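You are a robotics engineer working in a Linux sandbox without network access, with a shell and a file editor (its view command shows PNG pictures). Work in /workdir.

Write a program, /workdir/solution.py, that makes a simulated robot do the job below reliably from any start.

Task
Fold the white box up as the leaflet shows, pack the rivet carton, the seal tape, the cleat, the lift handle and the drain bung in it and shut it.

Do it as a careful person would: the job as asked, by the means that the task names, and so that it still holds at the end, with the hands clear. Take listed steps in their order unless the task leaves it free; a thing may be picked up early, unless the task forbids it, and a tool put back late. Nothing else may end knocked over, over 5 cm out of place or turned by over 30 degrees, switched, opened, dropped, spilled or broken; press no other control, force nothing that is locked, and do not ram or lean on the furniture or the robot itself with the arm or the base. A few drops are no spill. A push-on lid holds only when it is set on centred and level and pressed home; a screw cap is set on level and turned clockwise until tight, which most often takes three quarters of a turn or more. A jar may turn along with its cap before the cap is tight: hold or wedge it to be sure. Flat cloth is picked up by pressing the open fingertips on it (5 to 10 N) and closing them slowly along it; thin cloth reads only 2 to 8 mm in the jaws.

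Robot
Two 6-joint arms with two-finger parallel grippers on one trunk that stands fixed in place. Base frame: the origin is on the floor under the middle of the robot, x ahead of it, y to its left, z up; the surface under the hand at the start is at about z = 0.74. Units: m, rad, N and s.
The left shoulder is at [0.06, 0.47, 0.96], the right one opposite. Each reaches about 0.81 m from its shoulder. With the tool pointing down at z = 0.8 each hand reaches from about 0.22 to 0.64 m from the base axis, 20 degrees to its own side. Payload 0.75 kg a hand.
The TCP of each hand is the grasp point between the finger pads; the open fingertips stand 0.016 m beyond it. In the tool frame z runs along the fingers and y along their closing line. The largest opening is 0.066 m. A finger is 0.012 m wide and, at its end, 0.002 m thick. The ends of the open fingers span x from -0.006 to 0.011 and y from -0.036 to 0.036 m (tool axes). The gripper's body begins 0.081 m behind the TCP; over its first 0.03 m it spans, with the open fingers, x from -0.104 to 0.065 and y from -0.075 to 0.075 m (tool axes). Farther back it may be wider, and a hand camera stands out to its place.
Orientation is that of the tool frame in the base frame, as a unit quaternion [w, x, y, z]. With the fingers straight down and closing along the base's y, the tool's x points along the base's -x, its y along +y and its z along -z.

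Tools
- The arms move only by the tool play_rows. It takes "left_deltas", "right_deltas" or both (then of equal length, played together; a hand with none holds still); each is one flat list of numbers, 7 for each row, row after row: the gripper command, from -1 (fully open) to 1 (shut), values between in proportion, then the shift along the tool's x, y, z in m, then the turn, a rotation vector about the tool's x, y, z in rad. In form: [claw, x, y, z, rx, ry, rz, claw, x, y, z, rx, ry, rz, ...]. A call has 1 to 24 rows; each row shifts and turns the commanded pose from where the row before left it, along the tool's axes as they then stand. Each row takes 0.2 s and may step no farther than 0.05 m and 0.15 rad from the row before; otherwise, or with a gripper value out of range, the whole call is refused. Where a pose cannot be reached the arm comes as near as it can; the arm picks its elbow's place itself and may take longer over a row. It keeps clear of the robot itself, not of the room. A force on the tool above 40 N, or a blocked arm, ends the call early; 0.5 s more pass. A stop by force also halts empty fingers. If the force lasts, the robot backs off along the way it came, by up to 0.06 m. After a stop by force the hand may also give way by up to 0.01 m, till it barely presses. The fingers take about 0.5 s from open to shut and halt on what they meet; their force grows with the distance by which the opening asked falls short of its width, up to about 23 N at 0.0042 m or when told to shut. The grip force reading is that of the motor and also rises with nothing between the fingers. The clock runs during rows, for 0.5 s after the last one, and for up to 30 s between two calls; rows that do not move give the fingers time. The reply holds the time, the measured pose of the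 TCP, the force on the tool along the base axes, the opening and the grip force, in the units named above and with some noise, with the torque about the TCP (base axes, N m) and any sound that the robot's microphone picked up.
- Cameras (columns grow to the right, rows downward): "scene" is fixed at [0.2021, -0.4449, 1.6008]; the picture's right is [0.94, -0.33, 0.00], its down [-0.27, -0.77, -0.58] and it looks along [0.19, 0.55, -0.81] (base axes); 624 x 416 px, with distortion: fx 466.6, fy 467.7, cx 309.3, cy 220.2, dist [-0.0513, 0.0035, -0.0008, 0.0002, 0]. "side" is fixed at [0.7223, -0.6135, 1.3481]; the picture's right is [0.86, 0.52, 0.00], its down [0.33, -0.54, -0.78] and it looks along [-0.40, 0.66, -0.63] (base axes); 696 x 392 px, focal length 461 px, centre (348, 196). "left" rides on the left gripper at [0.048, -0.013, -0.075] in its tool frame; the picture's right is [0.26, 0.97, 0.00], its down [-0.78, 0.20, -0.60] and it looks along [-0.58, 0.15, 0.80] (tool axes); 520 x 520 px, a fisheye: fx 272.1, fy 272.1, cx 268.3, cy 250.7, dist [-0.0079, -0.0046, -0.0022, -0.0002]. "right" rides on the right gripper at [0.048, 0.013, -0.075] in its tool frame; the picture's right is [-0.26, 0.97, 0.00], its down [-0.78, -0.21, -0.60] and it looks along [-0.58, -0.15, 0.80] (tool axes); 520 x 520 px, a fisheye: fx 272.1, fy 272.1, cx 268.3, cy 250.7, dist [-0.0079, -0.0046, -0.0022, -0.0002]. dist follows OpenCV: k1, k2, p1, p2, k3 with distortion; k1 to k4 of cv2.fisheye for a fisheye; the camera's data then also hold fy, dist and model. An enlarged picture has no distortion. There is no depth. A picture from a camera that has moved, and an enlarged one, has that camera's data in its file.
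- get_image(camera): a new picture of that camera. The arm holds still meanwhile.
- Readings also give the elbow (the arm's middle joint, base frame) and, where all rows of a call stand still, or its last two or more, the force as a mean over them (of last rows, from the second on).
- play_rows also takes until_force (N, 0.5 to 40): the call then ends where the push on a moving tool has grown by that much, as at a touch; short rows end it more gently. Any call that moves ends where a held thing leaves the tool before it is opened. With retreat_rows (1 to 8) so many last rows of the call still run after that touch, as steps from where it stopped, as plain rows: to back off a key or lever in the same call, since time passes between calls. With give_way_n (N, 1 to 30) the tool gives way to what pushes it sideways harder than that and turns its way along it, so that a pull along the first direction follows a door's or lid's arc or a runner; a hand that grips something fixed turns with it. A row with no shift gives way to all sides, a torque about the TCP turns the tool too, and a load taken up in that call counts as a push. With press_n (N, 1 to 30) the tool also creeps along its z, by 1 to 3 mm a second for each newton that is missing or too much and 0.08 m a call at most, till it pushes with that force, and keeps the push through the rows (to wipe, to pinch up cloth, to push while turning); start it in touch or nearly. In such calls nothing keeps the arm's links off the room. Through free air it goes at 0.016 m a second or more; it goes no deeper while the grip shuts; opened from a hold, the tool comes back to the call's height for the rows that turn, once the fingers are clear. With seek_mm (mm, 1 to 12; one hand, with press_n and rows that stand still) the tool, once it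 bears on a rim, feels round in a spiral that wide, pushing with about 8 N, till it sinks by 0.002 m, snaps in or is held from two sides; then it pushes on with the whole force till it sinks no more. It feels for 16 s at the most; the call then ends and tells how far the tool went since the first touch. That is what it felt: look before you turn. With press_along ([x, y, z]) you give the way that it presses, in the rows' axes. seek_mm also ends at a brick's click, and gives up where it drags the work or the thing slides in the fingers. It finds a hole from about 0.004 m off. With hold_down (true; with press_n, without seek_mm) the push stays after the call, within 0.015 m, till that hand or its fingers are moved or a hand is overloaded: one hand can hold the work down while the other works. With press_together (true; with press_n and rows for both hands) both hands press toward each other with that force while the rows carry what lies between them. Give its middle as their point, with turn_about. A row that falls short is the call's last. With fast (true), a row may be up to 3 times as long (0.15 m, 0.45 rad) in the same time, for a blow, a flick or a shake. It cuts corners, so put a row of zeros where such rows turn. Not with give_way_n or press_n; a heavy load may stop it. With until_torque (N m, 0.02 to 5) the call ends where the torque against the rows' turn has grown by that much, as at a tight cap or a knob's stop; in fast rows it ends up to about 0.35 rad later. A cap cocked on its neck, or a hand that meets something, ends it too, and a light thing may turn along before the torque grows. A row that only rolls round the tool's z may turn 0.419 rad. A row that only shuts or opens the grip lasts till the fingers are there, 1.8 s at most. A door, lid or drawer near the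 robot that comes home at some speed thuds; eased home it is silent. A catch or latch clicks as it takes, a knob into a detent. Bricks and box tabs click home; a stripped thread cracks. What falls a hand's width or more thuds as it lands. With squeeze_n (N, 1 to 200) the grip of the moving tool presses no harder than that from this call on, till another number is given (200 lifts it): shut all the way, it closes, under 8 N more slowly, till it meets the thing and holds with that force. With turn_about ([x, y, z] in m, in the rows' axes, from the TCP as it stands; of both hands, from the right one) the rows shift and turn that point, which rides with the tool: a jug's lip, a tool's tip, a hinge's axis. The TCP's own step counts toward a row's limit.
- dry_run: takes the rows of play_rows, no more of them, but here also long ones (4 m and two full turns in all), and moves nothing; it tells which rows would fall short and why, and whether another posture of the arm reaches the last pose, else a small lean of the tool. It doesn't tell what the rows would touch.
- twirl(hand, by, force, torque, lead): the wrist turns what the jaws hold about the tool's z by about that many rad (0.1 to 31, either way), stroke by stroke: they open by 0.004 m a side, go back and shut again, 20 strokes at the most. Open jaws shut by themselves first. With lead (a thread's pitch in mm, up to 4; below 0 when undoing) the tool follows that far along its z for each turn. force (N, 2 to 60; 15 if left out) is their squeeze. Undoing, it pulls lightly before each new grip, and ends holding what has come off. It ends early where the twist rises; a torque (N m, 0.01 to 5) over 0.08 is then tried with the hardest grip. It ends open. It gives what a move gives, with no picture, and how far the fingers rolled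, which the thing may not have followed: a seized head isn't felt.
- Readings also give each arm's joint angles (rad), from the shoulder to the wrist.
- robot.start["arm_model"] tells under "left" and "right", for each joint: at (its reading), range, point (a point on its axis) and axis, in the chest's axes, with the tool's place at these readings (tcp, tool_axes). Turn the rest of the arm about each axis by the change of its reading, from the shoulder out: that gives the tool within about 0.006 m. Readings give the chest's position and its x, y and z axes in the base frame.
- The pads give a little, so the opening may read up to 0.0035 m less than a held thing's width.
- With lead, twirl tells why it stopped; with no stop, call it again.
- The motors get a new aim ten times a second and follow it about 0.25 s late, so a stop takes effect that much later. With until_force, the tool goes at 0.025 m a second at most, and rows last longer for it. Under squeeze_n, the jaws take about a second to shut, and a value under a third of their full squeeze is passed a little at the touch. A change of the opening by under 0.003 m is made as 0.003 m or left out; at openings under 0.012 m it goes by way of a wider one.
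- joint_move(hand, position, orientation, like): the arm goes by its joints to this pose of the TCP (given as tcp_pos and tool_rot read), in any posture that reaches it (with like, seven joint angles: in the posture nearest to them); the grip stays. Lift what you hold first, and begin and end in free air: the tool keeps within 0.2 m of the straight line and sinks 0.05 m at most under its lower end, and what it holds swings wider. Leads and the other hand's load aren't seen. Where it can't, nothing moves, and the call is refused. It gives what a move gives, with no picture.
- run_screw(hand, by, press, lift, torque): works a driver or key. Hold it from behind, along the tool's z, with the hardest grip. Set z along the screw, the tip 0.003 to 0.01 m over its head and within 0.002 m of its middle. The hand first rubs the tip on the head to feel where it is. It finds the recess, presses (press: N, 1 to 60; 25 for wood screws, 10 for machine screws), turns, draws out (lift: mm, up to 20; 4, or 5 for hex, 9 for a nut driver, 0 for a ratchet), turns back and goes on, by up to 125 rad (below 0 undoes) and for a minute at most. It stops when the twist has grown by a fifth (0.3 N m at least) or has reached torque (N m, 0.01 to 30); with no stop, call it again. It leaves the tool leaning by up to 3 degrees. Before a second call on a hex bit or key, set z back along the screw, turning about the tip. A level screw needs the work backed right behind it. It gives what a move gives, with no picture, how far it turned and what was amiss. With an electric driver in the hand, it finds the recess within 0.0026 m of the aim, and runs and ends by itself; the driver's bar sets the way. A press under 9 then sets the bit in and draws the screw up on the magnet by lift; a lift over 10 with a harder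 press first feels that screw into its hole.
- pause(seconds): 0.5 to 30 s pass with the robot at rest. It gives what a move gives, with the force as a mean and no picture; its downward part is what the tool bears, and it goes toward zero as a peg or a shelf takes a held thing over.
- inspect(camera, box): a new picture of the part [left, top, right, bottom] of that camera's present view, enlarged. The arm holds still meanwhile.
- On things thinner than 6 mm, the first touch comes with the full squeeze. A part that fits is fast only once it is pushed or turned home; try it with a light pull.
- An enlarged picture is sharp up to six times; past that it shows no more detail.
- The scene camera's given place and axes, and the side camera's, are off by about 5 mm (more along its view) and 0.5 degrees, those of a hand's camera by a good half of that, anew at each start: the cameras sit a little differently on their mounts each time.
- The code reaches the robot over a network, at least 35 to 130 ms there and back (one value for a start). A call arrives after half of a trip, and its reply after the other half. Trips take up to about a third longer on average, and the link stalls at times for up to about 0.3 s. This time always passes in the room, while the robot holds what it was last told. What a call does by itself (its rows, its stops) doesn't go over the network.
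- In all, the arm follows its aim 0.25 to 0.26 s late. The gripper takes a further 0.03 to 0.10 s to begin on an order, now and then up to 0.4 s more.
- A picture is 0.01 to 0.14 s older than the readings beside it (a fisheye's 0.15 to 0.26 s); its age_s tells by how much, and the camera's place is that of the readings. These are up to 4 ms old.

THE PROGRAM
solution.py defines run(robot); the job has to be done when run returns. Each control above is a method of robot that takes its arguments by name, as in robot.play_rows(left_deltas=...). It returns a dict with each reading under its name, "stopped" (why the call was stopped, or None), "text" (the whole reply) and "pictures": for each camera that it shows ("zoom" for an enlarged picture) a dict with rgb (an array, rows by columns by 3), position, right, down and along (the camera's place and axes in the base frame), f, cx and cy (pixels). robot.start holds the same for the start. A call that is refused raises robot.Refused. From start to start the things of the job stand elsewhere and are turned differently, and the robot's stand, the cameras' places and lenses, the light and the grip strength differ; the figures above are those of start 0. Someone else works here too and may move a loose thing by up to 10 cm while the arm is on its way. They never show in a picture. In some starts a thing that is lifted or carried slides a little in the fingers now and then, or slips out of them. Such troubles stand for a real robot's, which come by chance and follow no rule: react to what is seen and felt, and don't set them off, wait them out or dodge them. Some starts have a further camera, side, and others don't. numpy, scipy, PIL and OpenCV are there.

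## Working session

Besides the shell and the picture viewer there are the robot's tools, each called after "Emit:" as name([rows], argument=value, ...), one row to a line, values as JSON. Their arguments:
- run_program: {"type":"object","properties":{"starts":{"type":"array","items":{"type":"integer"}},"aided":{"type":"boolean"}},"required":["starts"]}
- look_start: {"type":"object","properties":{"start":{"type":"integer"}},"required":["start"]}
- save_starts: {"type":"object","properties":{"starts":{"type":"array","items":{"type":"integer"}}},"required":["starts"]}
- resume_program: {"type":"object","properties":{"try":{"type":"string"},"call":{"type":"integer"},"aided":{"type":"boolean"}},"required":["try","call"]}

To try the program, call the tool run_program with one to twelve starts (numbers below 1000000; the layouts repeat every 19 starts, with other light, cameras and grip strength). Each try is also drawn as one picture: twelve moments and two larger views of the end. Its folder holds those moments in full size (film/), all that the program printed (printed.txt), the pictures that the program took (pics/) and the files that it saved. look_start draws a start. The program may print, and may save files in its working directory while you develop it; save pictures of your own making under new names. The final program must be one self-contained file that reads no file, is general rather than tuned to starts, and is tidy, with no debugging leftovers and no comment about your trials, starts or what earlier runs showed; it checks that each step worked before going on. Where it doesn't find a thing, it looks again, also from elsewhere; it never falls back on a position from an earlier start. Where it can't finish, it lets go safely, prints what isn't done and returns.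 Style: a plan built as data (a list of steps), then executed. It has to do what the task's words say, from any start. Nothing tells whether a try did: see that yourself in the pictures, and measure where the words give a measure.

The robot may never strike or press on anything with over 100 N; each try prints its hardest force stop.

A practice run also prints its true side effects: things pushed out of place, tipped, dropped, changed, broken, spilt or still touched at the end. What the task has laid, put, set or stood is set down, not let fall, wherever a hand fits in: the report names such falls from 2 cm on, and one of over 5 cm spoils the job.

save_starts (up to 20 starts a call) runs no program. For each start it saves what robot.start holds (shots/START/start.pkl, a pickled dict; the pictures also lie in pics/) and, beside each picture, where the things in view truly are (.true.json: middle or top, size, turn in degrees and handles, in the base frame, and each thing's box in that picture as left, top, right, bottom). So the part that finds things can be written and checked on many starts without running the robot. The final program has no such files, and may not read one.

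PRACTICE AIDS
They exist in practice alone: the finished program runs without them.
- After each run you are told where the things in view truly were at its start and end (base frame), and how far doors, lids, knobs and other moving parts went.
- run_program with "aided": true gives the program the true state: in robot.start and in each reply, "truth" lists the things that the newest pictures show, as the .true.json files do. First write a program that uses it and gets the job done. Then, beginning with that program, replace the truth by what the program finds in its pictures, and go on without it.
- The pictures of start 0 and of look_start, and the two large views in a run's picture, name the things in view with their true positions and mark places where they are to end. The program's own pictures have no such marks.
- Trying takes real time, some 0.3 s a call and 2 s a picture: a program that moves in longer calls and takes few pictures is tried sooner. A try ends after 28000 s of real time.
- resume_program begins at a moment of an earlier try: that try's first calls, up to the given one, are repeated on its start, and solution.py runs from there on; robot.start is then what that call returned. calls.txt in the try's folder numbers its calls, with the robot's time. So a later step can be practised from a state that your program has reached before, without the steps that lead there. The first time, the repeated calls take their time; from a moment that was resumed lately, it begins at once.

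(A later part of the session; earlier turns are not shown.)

View /workdir/runs/131_start364/film.png

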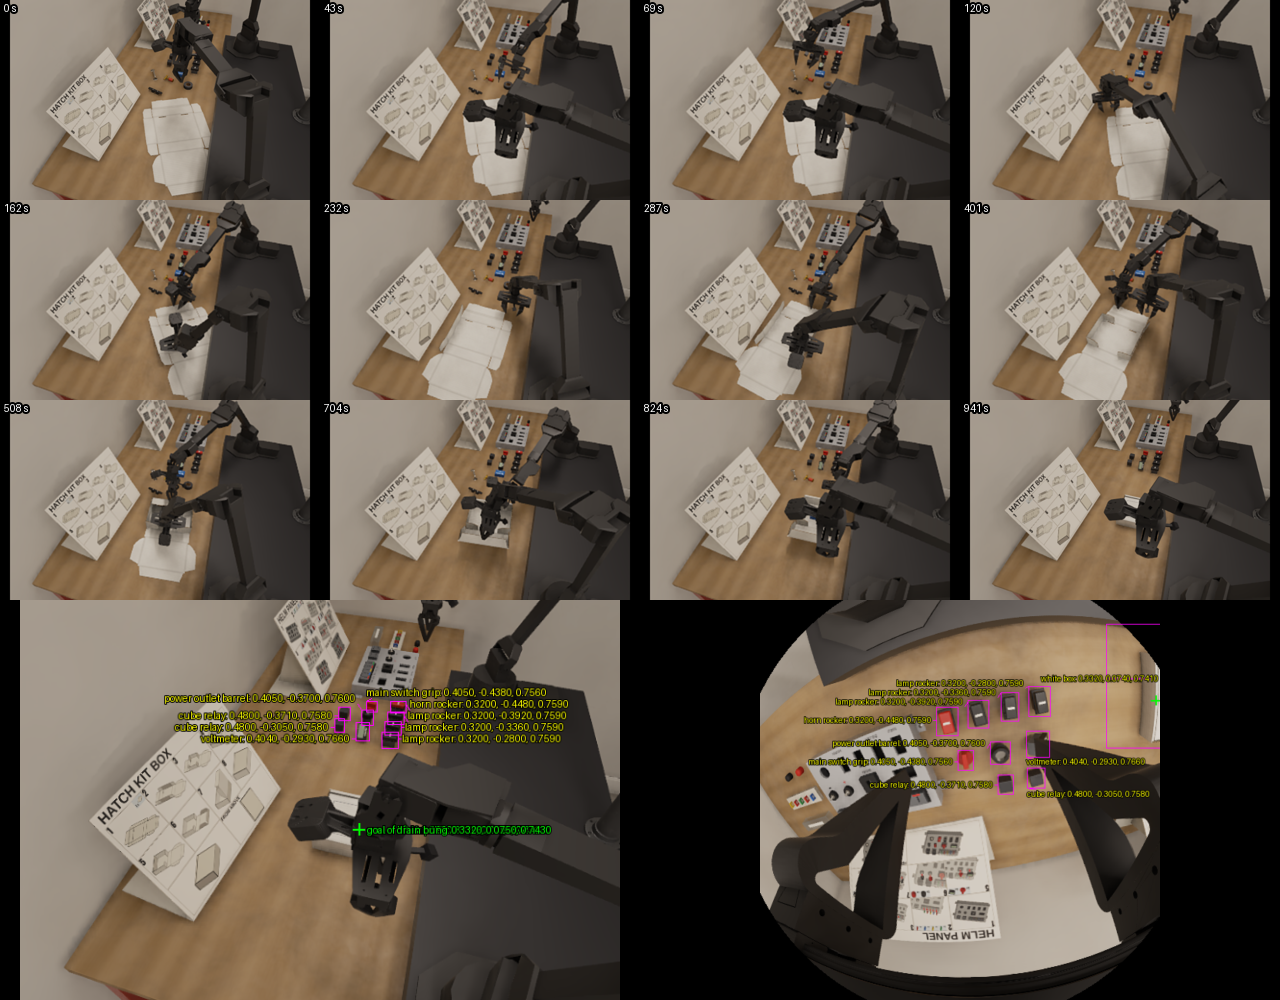

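```bash
cd /workdir && sed -n 654,935p solution.py
```

```text
def along_edges(corners, pairs, step):
    return np.vstack([np.linspace(corners[i], corners[k], 2 + int(np.linalg.norm(corners[i] - corners[k]) / step))
                      for i, k in pairs])


def frustum(a, b):
    """Points on the edges between two level rectangles, each x, x, y, y, z in mm."""
    corners = np.array([(r[i], r[k], r[4]) for r in (a, b) for i, k in ((0, 2), (1, 2), (1, 3), (0, 3))]) / 1000
    pairs = [(k + n, (k + 1) % 4 + n) for k in range(4) for n in (0, 4)] + [(k, k + 4) for k in range(4)]
    return np.unique(along_edges(corners, pairs, 0.022), axis=0)


FINGER = np.vstack([frustum((-3, 9, 0, 2.5, 16), (-24, 22, 2, 26, -45)),
                    frustum((-26, 26, 0, 27, -55), (-26, 26, 0, 27, -76))])
HOUSING = np.vstack([frustum((-22, 22, -75, 75, -81), (-22, 22, -75, 75, -101)),
                     frustum((-104, -45, -22, 22, -96), (-122, -45, -22, 22, -150)),
                     frustum((42, 66, -23, -3, -72), (42, 66, -23, -3, -93))])


def body(hand, q, gap):
    """Balls (x, y, z, radius) that outline an arm and its hand, the fingers first."""
    t, joints, _ = chain(hand, q)
    finger = FINGER + [0, gap / 2, 0]
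    points = np.vstack([finger, finger * [1, -1, 1], HOUSING * [1, SIDE[hand], 1]]) @ t[:3, :3].T + t[:3, 3]
    links = along_edges([joints[0], joints[2], joints[3], t[:3, 3] - 0.125 * t[:3, 2]], [(0, 1), (1, 2), (2, 3)], 0.035)
    return np.vstack([np.c_[points, np.zeros(len(points))], np.c_[links, np.full(len(links), 0.036)]])


def apart(a, b):
    return (cdist(a[:, :3], b[:, :3]) - a[:, 3:] - b[:, 3]).min()


def off_deck(balls):
    d = np.column_stack([balls[:, 0] - DECK_FRONT, np.maximum(DECK_BOTTOM - balls[:, 2], balls[:, 2] - DECK_TOP)])
    return (np.linalg.norm(np.maximum(d, 0), axis=1) + np.minimum(d.max(1), 0) - balls[:, 3]).min()


def off_pedestal(hand, balls):
    """The spare room between a hand and the pedestal under its own shoulder."""
    p = balls[balls[:, 3] == 0]
    return (np.linalg.norm(p[:, :2] - shoulder(hand)[:2], axis=1) - np.interp(p[:, 2], [0.9, 0.92], [0.102, 0.092])).min()


def joint_room(q):
    """How far (scaled to m) the joints are from their ends, from a stretched elbow and from a straight wrist."""
    return 0.06 * min((q - LIMITS[:, 0]).min() - 0.08, (LIMITS[:, 1] - q).min() - 0.08, q[2] - 0.55, q[4] - 0.2)


def box_balls(box, step=0.03):
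    """Points along the panels' rims and over the floor."""
    ts = box.frames()[0]
    flat = [along_edges(np.c_[poly, np.zeros(len(poly))], [(k - 1, k) for k in range(len(poly))], step) for poly in OUTLINES]
    flat[0] = table_grid((0, 0), 0.1, 0.2 / round(0.2 / step), 0).reshape(-1, 3) * [1, 0.75, 0]
    points = np.vstack([p @ t[:3, :3].T + t[:3, 3] for p, t in zip(flat, ts)])
    return np.c_[points, np.zeros(len(points))]


class Ground:
    """How high things stand on the table, cell by cell."""
    CENTRE, HALF, CELL = np.array([0.45, 0.05]), 0.7, 0.005

    def __init__(self):
        self.fixed = np.zeros(self.grid.shape[:2], np.float32)
        self.height, self.free = self.fixed, self.fixed + 1

    @property
    def grid(self):
        return table_grid(self.CENTRE, self.HALF, self.CELL, TABLE)

    def under(self, thing, margin):
        return (np.abs((self.grid - thing.t[:3, 3]) @ thing.t[:3, :3]) < thing.size / 2 + margin).all(-1)

    def survey(self, overhead, box, things):
        """Note what else stands on the table. What is wide counts as rising away from the robot, like a leaflet's stand."""
        grid = self.grid
        flat = ((grid - box.t[:3, 3]) @ box.t[:3, :2]).reshape(-1, 2)
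        blank = np.any([in_polygon(flat, poly) for poly in OUTLINES], 0).reshape(grid.shape[:2])
        free = (overhead.share("wood", grid, 1.0) > 0.45) | ndimage.binary_dilation(blank, iterations=4)
        x, y = grid[0, :, 0], grid[:, 0, 1]
        off_table = np.cumsum((y > box.t[1, 3]) & (free[:, (x > 0.26) & (x < 0.44)].mean(1) < 0.6)) > 0
        free |= ndimage.binary_dilation(off_table, iterations=3)[:, None] | (x < 0.25)
        for thing in things:
            free |= self.under(thing, 0.01)
        wide = ndimage.binary_opening(~free, np.ones((13, 13)))
        self.fixed = np.where(wide, np.minimum(1.4 * self.CELL * np.cumsum(wide, 1), 0.27),
                              0.038 * ndimage.binary_opening(~free & ~wide, np.ones((3, 3)))).astype(np.float32)
        self.mark(things)

    def mark(self, things):
        height = np.max([self.fixed] + [np.float32(thing.size[2]) * self.under(thing, 0) for thing in things], 0)
        outside, nearest = ndimage.distance_transform_edt(height == 0, return_indices=True)
        self.free = np.float32(self.CELL * np.where(height == 0, outside - 0.5, 0.5 - ndimage.distance_transform_edt(height)))
        self.height = height[tuple(nearest)]

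    def room(self, balls):
        cells = (balls[:, :2] - self.CENTRE + self.HALF) / self.CELL
        beside, above = sample(self.free, cells, 1.0), balls[:, 2] - TABLE - sample(self.height, cells)
        return (np.maximum(beside, 0.6 * above) - balls[:, 3]).min()


TOUCHING = {"arm": -0.014, "deck": -0.010, "table": -0.002}


def rooms(ground, arms):
    """The spare room (m) of each kind for arms given as joints and opening."""
    balls = {h: body(h, *arms[h]) for h in arms}
    out = {"the other arm": apart(*balls.values()) - 0.016} if len(arms) > 1 else {}
    for h, b in balls.items():
        out.update({h + " joints": joint_room(arms[h][0]), h + " deck": min(off_deck(b) - 0.012, off_pedestal(h, b)),
                    h + " table": b[2 * len(FINGER):, 2].min() - TABLE, h + " things": ground.room(b) - 0.003})
    return out


def tray_room(box, tool, gap, balls):
    """The spare room between an arm (its tool's pose and its balls) and the tray into which it reaches."""
    t, rest = inv(box.t) @ tool, balls[2 * len(FINGER):]
    tips, roots = (np.array([(x, s * (gap * 500 + y), z) for x in xs for s in (-1, 1)]) / 1000 @ t[:3, :3].T + t[:3, 3]
                   for xs, y, z in (((-3, 9), 2.5, 16), ((-24, 22), 26, -45)))
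    p = np.vstack([tips, tips + (roots - tips) * (0.052 - tips[:, 2:]) / (roots - tips)[:, 2:]])
    return min(0.1 - np.abs(p[:, 0]).max(), 0.07 - np.abs(p[:, 1] - 0.002).max(),
               off_block(rest, box.t, [0, 0, 0], [0.107, 0.082, 0.056]),
               off_block(rest, box.frames()[0][INDEX["lid"]], [0, 0.195, 0], [0.1, 0.1, 0.045]))


def off_block(balls, t, middle, half):
    beyond = np.abs((balls[:, :3] - t[:3, 3]) @ t[:3, :3] - middle) - half
    return (np.linalg.norm(np.maximum(beyond, 0), axis=1) + np.minimum(beyond.max(1), 0) - balls[:, 3]).min()


# ---------------------------------------------------------------- the things to pack and how they are seen
SEEN = 0.3


def ramp(x, zero, one):
    return np.clip((x - zero) / (one - zero), 0, 1).astype(np.float32)


def colours(view):
    """How much (0 to 1) each pixel is of each colour, judged against the table's wood."""
    r, g, b = np.log(cv2.GaussianBlur(view.rgb.astype(np.float32), (0, 0), 0.9) + 4).transpose(2, 0, 1)
    brown = (r - g > -0.08) & (r - g < 0.6) & (g - b > 0.12) & (g - b < 0.9) & (g > 3.8)
    if brown.sum() < 500:
        brown = g > 0
    brown &= r - b > np.percentile((r - b)[brown], 85) - 0.25
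    red, blue, light = (c - np.median(c[brown]) for c in (r - g, b - g, g))
    cool, weight = blue - red, (brown & (np.abs(blue - red) < 0.2)).astype(np.float32)
    cool -= cv2.GaussianBlur(cool * weight, (0, 0), 16) / (cv2.GaussianBlur(weight, (0, 0), 16) + 0.05)
    return {"wood": ramp(np.abs(cool), 0.2, 0.1) * ramp(np.abs(red), 0.2, 0.12) * ramp(light, -1.1, -0.9),
            "blue": cv2.morphologyEx(ramp(cool, 0.75, 1.0) * ramp(light, -1.4, -1.0), cv2.MORPH_CLOSE, np.ones((13, 13))),
            "brass": cv2.morphologyEx(ramp(blue, -0.15, -0.45) * ramp(red, 0.45, 0.3), cv2.MORPH_CLOSE, np.ones((7, 7))),
            "red": ramp(red, 0.25, 0.5), "cool": ramp(cool, 0.2, 0.45), "core": ramp(cool, 0.3, 0.15) * ramp(red, 0.45, 0.3),
            "steel": ramp(cool, 0.04, 0.2) * ramp(cool, 0.9, 0.7) * ramp(light, -0.8, -0.45),
            "grey": ramp(cool, 0.06, 0.22) * ramp(cool, 1.1, 0.9) * ramp(light, 0.1, -0.1),
            "dark": ramp(light - 0.8 * np.minimum(cool, 0.5), -0.45, -0.75) * ramp(cool, 1.1, 0.9) * ramp(cool, 0, 0.15)}


def clear_of_hand(view):
    """The pixels of a hand camera's picture that neither the open fingers nor the lens's rim cover."""
    mask, mount = np.zeros(view.rgb.shape[:2], np.uint8), view.mount
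    cv2.circle(mask, view.c.astype(int), int(0.95 * view.f[0]), 1, -1)
    mask[int(view.c[1] + 0.7 * view.f[1]):] = 0
    for s in (-1, 1):
        corners = view.lens(((FINGER + [0, OPEN / 2, 0]) * [1, s, 1] - mount[:3, 3]) @ mount[:3, :3])
        cv2.fillConvexPoly(mask, cv2.convexHull(corners.astype(np.int32)), 0)
    return cv2.erode(mask, np.ones((9, 9))).astype(np.float32)


class Overhead:
    """Pictures from the hands, merged as if taken from straight above."""

    def __init__(self, views):
        self.views = [(v, colours(v), clear_of_hand(v)) for v in views]

    def share(self, colour, grid, unseen=0.0):
        """How much of that colour lies at each point; near and steep views count most."""
        seen, total = 0.02 * unseen, 0.02
        for view, shades, clear in self.views:
            ray, px = view.t[:3, 3] - grid, view.project(grid)
            weight = (sample(clear, px) * ray[..., 2] ** 4 / (ray ** 2).sum(-1) ** 3).astype(np.float32)
            seen, total = seen + weight * sample(shades[colour], px), total + weight
        return seen / total


class Thing:
    """A thing to pack. In mm: its size; its parts (colour, height, then x, length and width, or for a round thing
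    radius, thickness and side); its grip (x, height, width); its place in the box. Then how hard (N) it may be held."""

    def __init__(self, name, size, parts, grip, slot, squeeze):
        self.name, self.looks, self.squeeze, self.t = name, [(1.0, parts)], squeeze, None
        self.size, self.grip, self.slot = (np.array(a) / 1000 for a in (size, grip, slot))
        self.symmetry = 1 if self.round else 360 if grip[0] else 180

    def fell(self):
        """From now on it may lie on its side."""
        if self.name in ON_ITS_SIDE:
            parts, grip = ON_ITS_SIDE[self.name]
            self.looks[1:], self.grip = [(0.75, parts)], np.array(grip) / 1000

    @property
    def round(self):
        return self.size[0] == self.size[1]

    @property
    def sure(self):
        """How well it must be seen from close by: much else on the table is grey."""
        return SEEN if any(part[0] in ("blue", "red") for _, parts in self.looks for part in parts) else 0.5

    def width(self, turn):
        return self.size[0] if turn % 180 == 90 else self.grip[2]

    def grips(self):
        """The ways (turn, lean, skew) to take it, the plainest first. A long thing swings into line in skew jaws."""
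        long = self.size[0] > 0.06
        turns = range(0, 360, 15 if self.round else 180 if long else 90)
        ways = itertools.product(turns, range(-56, 57, 8), (-50, -25, 0, 25, 50) if long else [0])
        return sorted(ways, key=lambda way: abs(way[1]) + 2 * abs(way[2]) + 2000 * self.width(way[0]))

    def align(self, t):
        """Of the turns in which it looks the same, take the one nearest to t; tells whether it lies about there."""
        turns = np.radians(np.arange(0, 360, self.symmetry))
        self.t = max((self.t @ pose((0, 0, 0), rz(a)) for a in turns), key=lambda option: option[:3, 0] @ t[:3, 0])
        return np.linalg.norm(difference(self.t, t) * [1, 1, 1, 0, 0, 0.08]) < 0.01

    def masks(self, parts, yaw, cell):
        """Weights on each of these parts, and on a band round them all."""
        x, y, _ = (table_grid((0, 0), round(0.064 / cell) * cell, cell, 0) @ rz(yaw) * 1000).transpose(2, 0, 1)
        if self.round:
            outs = [np.maximum(np.abs(np.hypot(x, y) - radius) - thick / 2, radius / 2 - x * way[0] - y * way[1])
                    for _, _, radius, thick, way in parts]
        else:
            outs = [np.maximum(np.abs(x - at) - length / 2, np.abs(y) - width / 2) for _, _, at, length, width in parts]
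        out = np.min(outs, 0)
        return [m / m.sum() for m in [ramp(o, 1, -1) for o in outs] + [ramp(out, 2, 6) * ramp(out, 14, 9)]]

    def seek(self, parts, overhead, centre, half, cell, yaws):
        """How well (0 to 1) the thing is seen at its likeliest place near centre, and that place."""
        k = round(0.064 / cell)
        grid = table_grid(centre, round(half / cell + k) * cell, cell, TABLE)
        keys = [part[:2] for part in parts]
        layers = {key: overhead.share(key[0], grid + UP * key[1] / 1000) for key in set(keys)}
        table = np.maximum(*(overhead.share("wood", grid + UP * height) for height in (0.002, 0.018)))
        best = (-1, None)
        for yaw in yaws:
            *on, beside = (np.maximum(cv2.matchTemplate(layer, mask, cv2.TM_CCORR), 0)
                           for layer, mask in zip([*map(layers.get, keys), table], self.masks(parts, yaw, cell)))
            _, score, _, (i, j) = cv2.minMaxLoc(np.prod(on, 0) ** (1 / len(on)) * beside ** 1.5)
            if score > best[0]:
                best = score, grid[j + k, i + k], yaw
        return best

    def find(self, overhead, centre, half):
        found = []
        for weight, parts in self.looks:
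            _, p, yaw = self.seek(parts, overhead, centre, half, 0.002, np.radians(np.arange(0, 360, 6)))
            score, p, yaw = self.seek(parts, overhead, p, 0.006, 0.001, yaw + np.radians(np.arange(-8, 9)))
            found.append((weight * score, pose(p, rz(yaw))))
        return max(found, key=first)


THINGS = [
    ("rivet carton", (56, 38, 20), [("blue", 11, 0, 60, 41), ("cool", 11, -15, 30, 41), ("cool", 11, 15, 30, 41),
                                    ("cool", 1, 0, 54, 37), ("cool", 20, 0, 54, 37)], (0, 12, 38), (29, 0), 7),
    ("seal tape", (50, 50, 19), [(*part, way) for part in (("grey", 14, 19, 12), ("core", 19, 0, 18))
                                 for way in ((1, 0), (0, 1), (-1, 0), (0, -1))], (0, 12, 50), (-24, -23), 12),
    ("cleat", (86, 18, 19), [("dark", 14, x, 28, 12) for x in (-29, 0, 29)], (0, 15, 12), (-63, 0), 20),
    ("lift handle", (94, 22, 22), [("steel", 18, -18, 36, 7), ("steel", 18, 18, 36, 7),
                                   ("steel", 2, -40, 13, 21), ("steel", 2, 40, 13, 21)], (0, 18, 8), (67, 0), 20),
    ("drain bung", (54, 38, 20), [("red", 10, -14, 24, 20), ("brass", 9, 23, 7, 36), ("brass", 9, 10, 20, 5)],
     (-10, 10, 20), (-21, 32), 15),
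]
# Parts and grip after a fall. The cleat is then taken by one leg, as a fingertip would jam between the two.
ON_ITS_SIDE = {"cleat": ([("dark", 9, x, 28, 12) for x in (-29, 0, 29)], (11, 9, 15)),
               "lift handle": ([("steel", 6, x, 16, 5) for x in (-24, -8, 8, 24)], (0, 4, 8))}


# ---------------------------------------------------------------- moving the soft arms
TIP = pose([0.003, 0.0, 0.016], np.eye(3))
FRICTION = np.array([0.005, 0.0125, 0.007, 0.0015, 0.001, 0.0045])
COMPLIANCE = 1 / np.array([250.0, 265.0, 227.0, 40.0, 40.0, 20.0])
OPEN = 0.066
```

```bash
cd /workdir && sed -n 1385,1530p solution.py; sed -n 2000,2100p solution.py
```

```text
def backed(goal, distance, gap=None):
    """The goal drawn back along the fingers."""
    return goal.but(-distance * goal.r[:, 2], gap=goal.gap if gap is None else gap, push=(0, 0, 0))


def grasp(thing, t, turn, tilt, skew=0, short=0):
    """The open jaws round a thing that lies at t; they are turned on it, lean along their faces and stop short of its middle."""
    r = rz(np.radians(turn + skew)) @ ry(np.radians(tilt)) @ DOWN
    lowest = min(0.003, thing.grip[1] / 3)
    goal = Goal(UP * lowest, r, min(thing.width(turn) + 0.018 + 0.0007 * abs(skew), OPEN))
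    depth = min((thing.grip[1] - resting(goal, 0).p[2]) / -r[2, 2], 0.012)
    spot = [thing.grip[0], 0, thing.grip[1]] + depth * r[:, 2] + short * np.sign(tilt) * level(turn)
    return goal.but(p=t[:3, :3] @ spot + t[:3, 3], r=t[:3, :3] @ r)


def before_grasp(thing, t, turn, tilt, *rest):
    """A place above that grasp from which the hand's camera sees all of the thing, and steeply."""
    goal = backed(grasp(thing, t, turn, max(tilt, -40), *rest), 0.05, OPEN)
    return goal.but(UP * np.interp(tilt, [-40, -20], [0.075, 0.04]))


def slots(box, thing, turn):
    """The two ways round in which a thing lies at its place in the box."""
    yaw = -np.radians(turn) * thing.round
    return [box.t @ pose([*thing.slot, BOARD], rz(yaw + s * np.pi / 2)) for s in (-1, 1)]


def in_tray(box, t, margin=0.0):
    return (np.abs((inv(box.t) @ t)[:2, 3]) - margin < [0.1, 0.073]).all()


def lid_raise(box):
    """From behind the open lid till the back wall stands and the lid begins to fold."""
    if box["lid"] < 20:
        return ([lid_lift(box, box["back"], 15)] + [lid_lift(box, a) for a in np.linspace(box["back"], 90, 6)]
                + [lid_push(box, *a) for a in ((6, 100), (10, 60), (20, 58))])
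    upright = lid_push(box, box["lid"], 60)
    return [upright.but(p=swung(box, "back", upright, a).p) for a in np.linspace(box["back"] - 115, 0, 7)]


def look_down(hand, p, tilt):
    """A place to look down on the table at p from."""
    z = lean(tilt, bearing(hand, p))
    return Goal([*p[:2], TABLE] - 0.15 * z, aim(z, x=level(bearing(hand, p) + 180)), OPEN)


def bearing(hand, p):
    """The heading (degrees) from a shoulder to a point."""
    return np.degrees(np.arctan2(*(p[:2] - shoulder(hand)[:2])[::-1]))


def pad(box, hand, u, v, tilt, skew):
    """A light pin that leans away from the hand's shoulder."""
    heading = bearing(hand, box.t @ [u / 1000, v / 1000, 0, 1]) - np.degrees(box.yaw) + skew
    return pin(box, u, v, tilt, heading, 6.5, 30)


def slot_reach(box, hand, thing):
    return {hand: at(box, (*thing.slot * 1000, 6), lean(25 * (hand == "right"), 90), 270, thing.grip[2] * 1000 + 20)}


# ---------------------------------------------------------------- planning how a thing gets into the box
class Packer:
    """Finds a hand, a grip and a place to set a thing down: in the box, or first at a handier spot on the table."""

    def __init__(self, rig, box, thing):
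        self.rig, self.box, self.thing, self.balls = rig, box, thing, box_balls(box, 0.015)
        self.ways = [(hand, grip) for grip in thing.grips() for hand in HANDS[::-1]]
        puts = {(hand, grip): max(((self.room(hand, grip, t), t) for t in slots(box, thing, grip[0])), key=first)
                for hand, grip in self.ways if grip[2] == 0 and thing.width(grip[0]) == thing.grip[2]}
        most = max(map(first, puts.values()))
        require(most > -0.004, f"no hand can set the {thing.name} into the box")
        self.into_box = {way: slot for way, (room, slot) in puts.items() if room > min(most - 0.001, 0)}

    def room(self, hand, grip, t):
        """The spare room of a hand at the thing, if that lay at t, and on its way up from there."""
        rig, goal = self.rig, grasp(self.thing, t, *grip)
        room = min(joint_room(rig.joints_for(hand, g)) for g in (goal, goal.but(UP * CARRY)))
        if room < -0.004:
            return room - 1
        q = rig.joints_for(hand, goal)
        if in_tray(self.box, t):
            gap = goal.gap - 0.01
            return min(rig.room(**{hand: goal}), tray_room(self.box, rig.cal.tool(hand, q), gap, body(hand, q, gap)))
        return min(room, rig.room(**{hand: goal}), apart(body(hand, q, goal.gap), self.balls) - 0.012)

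    def takes(self, ways, t):
        """These ways to take the thing at t with their room, the best first."""
        return sorted(((min(self.room(*way, t), 0.003), way) for way in ways), key=first, reverse=True)

    def spots(self):
        """Free places on the table, the nearest first."""
        spots = table_grid((0.45, -0.05), 0.2, 0.025, TABLE).reshape(-1, 3)
        for p in sorted(spots, key=lambda p: np.linalg.norm(p - self.thing.t[:3, 3])):
            ball = np.array([[*p, self.thing.size[0] / 2 + 0.012]])
            if p[0] > 0.29 and min(self.rig.ground.room(ball), apart(ball, self.balls)) > 0 and not in_tray(self.box, pose(p, DOWN)):
                yield from (pose(p, rz(yaw)) for yaw in np.radians(np.arange(0, 360, 30)))

    def plan(self):
        direct = self.takes(self.into_box, self.thing.t)[:1]
        takes = self.takes(self.ways, self.thing.t)
        if not direct or direct[0][0] < min(takes[0][0] - 0.004, 0):
            takes = [way for room, way in takes[:6] if room > max(takes[0][0] - 0.002, -0.02)]
            for t in self.spots() if takes else ():
                way = next(((hand, grip) for hand, grip in takes if self.room(hand, grip[:2], t) > 0), None)
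                if way and any(self.room(*onward, t) > 0.005 for onward in self.into_box):
                    return *way, t
        if direct and direct[0][0] > -0.02:
            return *direct[0][1], self.into_box[direct[0][1]]
        return self.fetch()

    def fetch(self):
        """A grip on the near end of a far thing, and a place to draw it to."""
        thing, options = self.thing, []
        for (hand, (turn, tilt, _)), skew, share in itertools.product(self.ways, (-28, -14, 0, 14, 28), (0.05, 0.3, 0.5)):
            if abs(tilt) >= 32 and (not skew or thing.width(turn) < 0.04):
                grip = turn, tilt, skew, share * min(thing.width(turn + 90), 0.04 if thing.round else 0.06)
                room = self.rig.rooms(**{hand: grasp(thing, thing.t, *grip)})
                room = min(room[hand + " joints"] + 0.008, room[hand + " table"] + 0.003, room[hand + " deck"],
                           0.2 * room[hand + " things"] + 0.007, 0.006)
                options.append((room - 0.002 * share - 0.00003 * abs(skew), hand, grip))
        room, hand, grip = max(options)
        require(room > -0.002, f"no hand can get at the {thing.name}")
        ends = [thing.t[:3, 3] - 0.06 * level(bearing(hand, thing.t[:3, 3]) + aside) for aside in (0, -20, 20, -40, 40)]
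        end = max(ends, key=lambda p: min(self.rig.ground.room(np.array([[*p, thing.size[0] / 2]])), 0))
        return hand, grip, pose(end, thing.t[:3, :3])


# ---------------------------------------------------------------- the job
PARK = {"left": Goal([0.26, 0.42, 1.05], DOWN, OPEN), "right": Goal([0.27, -0.40, 1.03], DOWN, OPEN)}
ROLLED = {"front": 90, "top": 81, "inner": 99}
# Where the hands look from: place, lean, its heading, the camera's side. First round the blank, then over the table.
ROUND_BLANK = {
    "left": [((0, 0.10, 0.20), 0, 0, 180), ((0, 0.12, 0.15), 30, -60, 110), ((0.04, 0.04, 0.14), 30, 20, 120),
             ((0, 0, 0.14), 10, -45, 60), ((-0.05, 0.04, 0.14), 30, -140, 100), ((0, -0.02, 0.18), 10, 120, 220)],
    "right": [((0, -0.24, 0.20), 5, 90, 230), ((0, -0.16, 0.14), 35, 70, 270), ((0.05, -0.20, 0.13), 35, 10, 240),
              ((0, -0.12, 0.13), 50, 70, 150), ((-0.05, -0.18, 0.13), 35, 140, 300), ((0, -0.24, 0.12), 10, 60, 280)]}
OVER_TABLE = {
    "left": [((0.46, 0.08, 0.17), 10, -45, 140)],
    "right": [((0.47, -0.08, 0.17), 15, 45, 100), ((0.55, -0.20, 0.17), 10, 30, 190), ((0.35, -0.22, 0.17), 0, 0, 180)]}


class Job:
    def __init__(self, robot):
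        require(self.box["flap"] > 50, "the flap does not stay up")

    # ------------------------------------------------------------ packing
    def ready_tray(self):
        """Bring the tray within the right hand's reach, if there is room for it."""
        self.make_room(lambda box: [slot_reach(box, "right", thing) for thing in self.things.values()],
                       self.loose_things(), needed=-0.004)
        self.park()

    def seek_thing(self, thing, near=None):
        """Look for a thing where it should be, then all over the table; tells whether it was seen."""
        if near is not None and self.look_at(thing, near):
            return True
        views = []
        for h in HANDS:
            self.park()
            views += self.tour(h, OVER_TABLE[h])
        self.note_things(Overhead(views))
        return thing.t is not None and self.look_at(thing, thing.t[:3, 3])

    def look_at(self, thing, near):
        (hand, goal), = self.rig.roomiest({h: look_down(h, near, tilt)} for tilt in (0, 20, 40) for h in HANDS[::-1]).items()
        self.go_alone(hand, goal)
        return self.sight(thing, hand, near)

    def sight(self, thing, hand, near):
        score, t = thing.find(Overhead([self.rig.look(hand)]), near, 0.12)
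        thing.t = t if score > thing.sure else None
        return score > thing.sure

    def pack(self, name):
        rig, thing = self.rig, self.things[name]
        for _ in range(8):
            require(thing.t is not None or self.seek_thing(thing), f"the {name} was not found")
            rig.ground.mark(self.loose_things())
            self.make_room(lambda box: [rig.roomiest(slot_reach(box, h, thing) for h in HANDS)], [thing])
            rig.ground.mark(self.loose_things(but=thing))
            planned, (hand, grip, place) = thing.t, Packer(rig, self.box, thing).plan()
            hover = before_grasp(thing, planned, *grip)
            self.go_alone(hand, hover)
            if not self.sight(thing, hand, planned[:3, 3]):
                require(self.seek_thing(thing, planned[:3, 3]), f"the {name} was not found")
                self.go_alone(hand, hover)
            if thing.align(planned):
                self.shift(thing, hand, grip, place)
                if in_tray(self.box, thing.t):
                    del self.things[name]
                    return
        raise Trouble(f"the {name} could not be held")

    def shift(self, thing, hand, grip, place):
        """Take a thing and set it down at a place; if it is lost on the way, see where it went."""
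        rig, width, squeeze = self.rig, thing.width(grip[0]), thing.squeeze
        take, drop = grasp(thing, thing.t, *grip), grasp(thing, place, *grip[:2], 0, *grip[3:]).but(gap=0)
        drawn = len(grip) > 3
        lift = UP * (0.001 if drawn else CARRY)

        def held():
            return bool(0.4 * width < rig.gap(hand) < width + (0.024 if drawn else 0.012))

        def lower(goal):
            rig.settle(hand, 0.0015, tries=2, squeeze=squeeze)
            rig.move(speed=0.05, squeeze=squeeze, **{hand: goal})
            for _ in range(2):
                if rig.miss(hand)[2] < -0.003 and rig.reply[hand + "_ft_force"][2] < 6:
                    rig.settle(hand, axes=UP, tries=1, squeeze=squeeze)

        rig.move(**{hand: take.but(UP * 0.028)})
        lower(take)
        require(rig.miss(hand)[2] > -0.007, "the fingers met something")
        rig.move(rest=7, squeeze=squeeze, **{hand: take.but(gap=0)})
        self.taken_at[hand], rig.lost_at = take, take.p
        for path in ([take.but(lift, gap=0)], rig.detour(hand, take.but(lift), drop.but(lift))):
            if held():
                rig.move(speed=0.12, squeeze=squeeze, **{hand: path})
        if held() and in_tray(self.box, place):
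            slot = inv(self.box.t) @ place
            self.watch(hand, shift=0.035)
            place = self.box.t @ slot
            drop = grasp(thing, place, *grip[:2]).but(gap=0)
            rig.move(squeeze=squeeze, **{hand: drop.but(UP * CARRY)})
        if held():
            lower(drop)
        arrived = held()
        del self.taken_at[hand]
        here = rig.here(hand).but(gap=min(rig.gap(hand) + 0.007, OPEN))
        rig.move(**{hand: [here] * 4 + [here.but(UP * (drop.p[2] + CARRY - here.p[2]))]})
        thing.t = place
        if not arrived:
            thing.fell()
            if not self.seek_thing(thing, rig.lost_at):
                require(in_tray(self.box, pose(rig.lost_at, DOWN), 0.03), f"the {thing.name} was lost")
                thing.t = self.box.t

    # ------------------------------------------------------------ shutting
    def shut_box(self):
        if self.box["back"] + self.box["lid"] < 170:
            self.shut_lid()
        self.park("right")
        views = self.watch("left", shift=0.025, loose=dict.fromkeys(("back", "lid"), (0, 95)))
        require(self.box["back"] + self.box["lid"] >= 170, "the lid does not stay shut")
```

```bash
cd /workdir && python3 dev/mont.py 3 520 runs/131_start364/pics/449_right.png runs/131_start364/pics/466_right.png runs/131_start364/pics/456_zoom.png
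```

```text
(no output)
```

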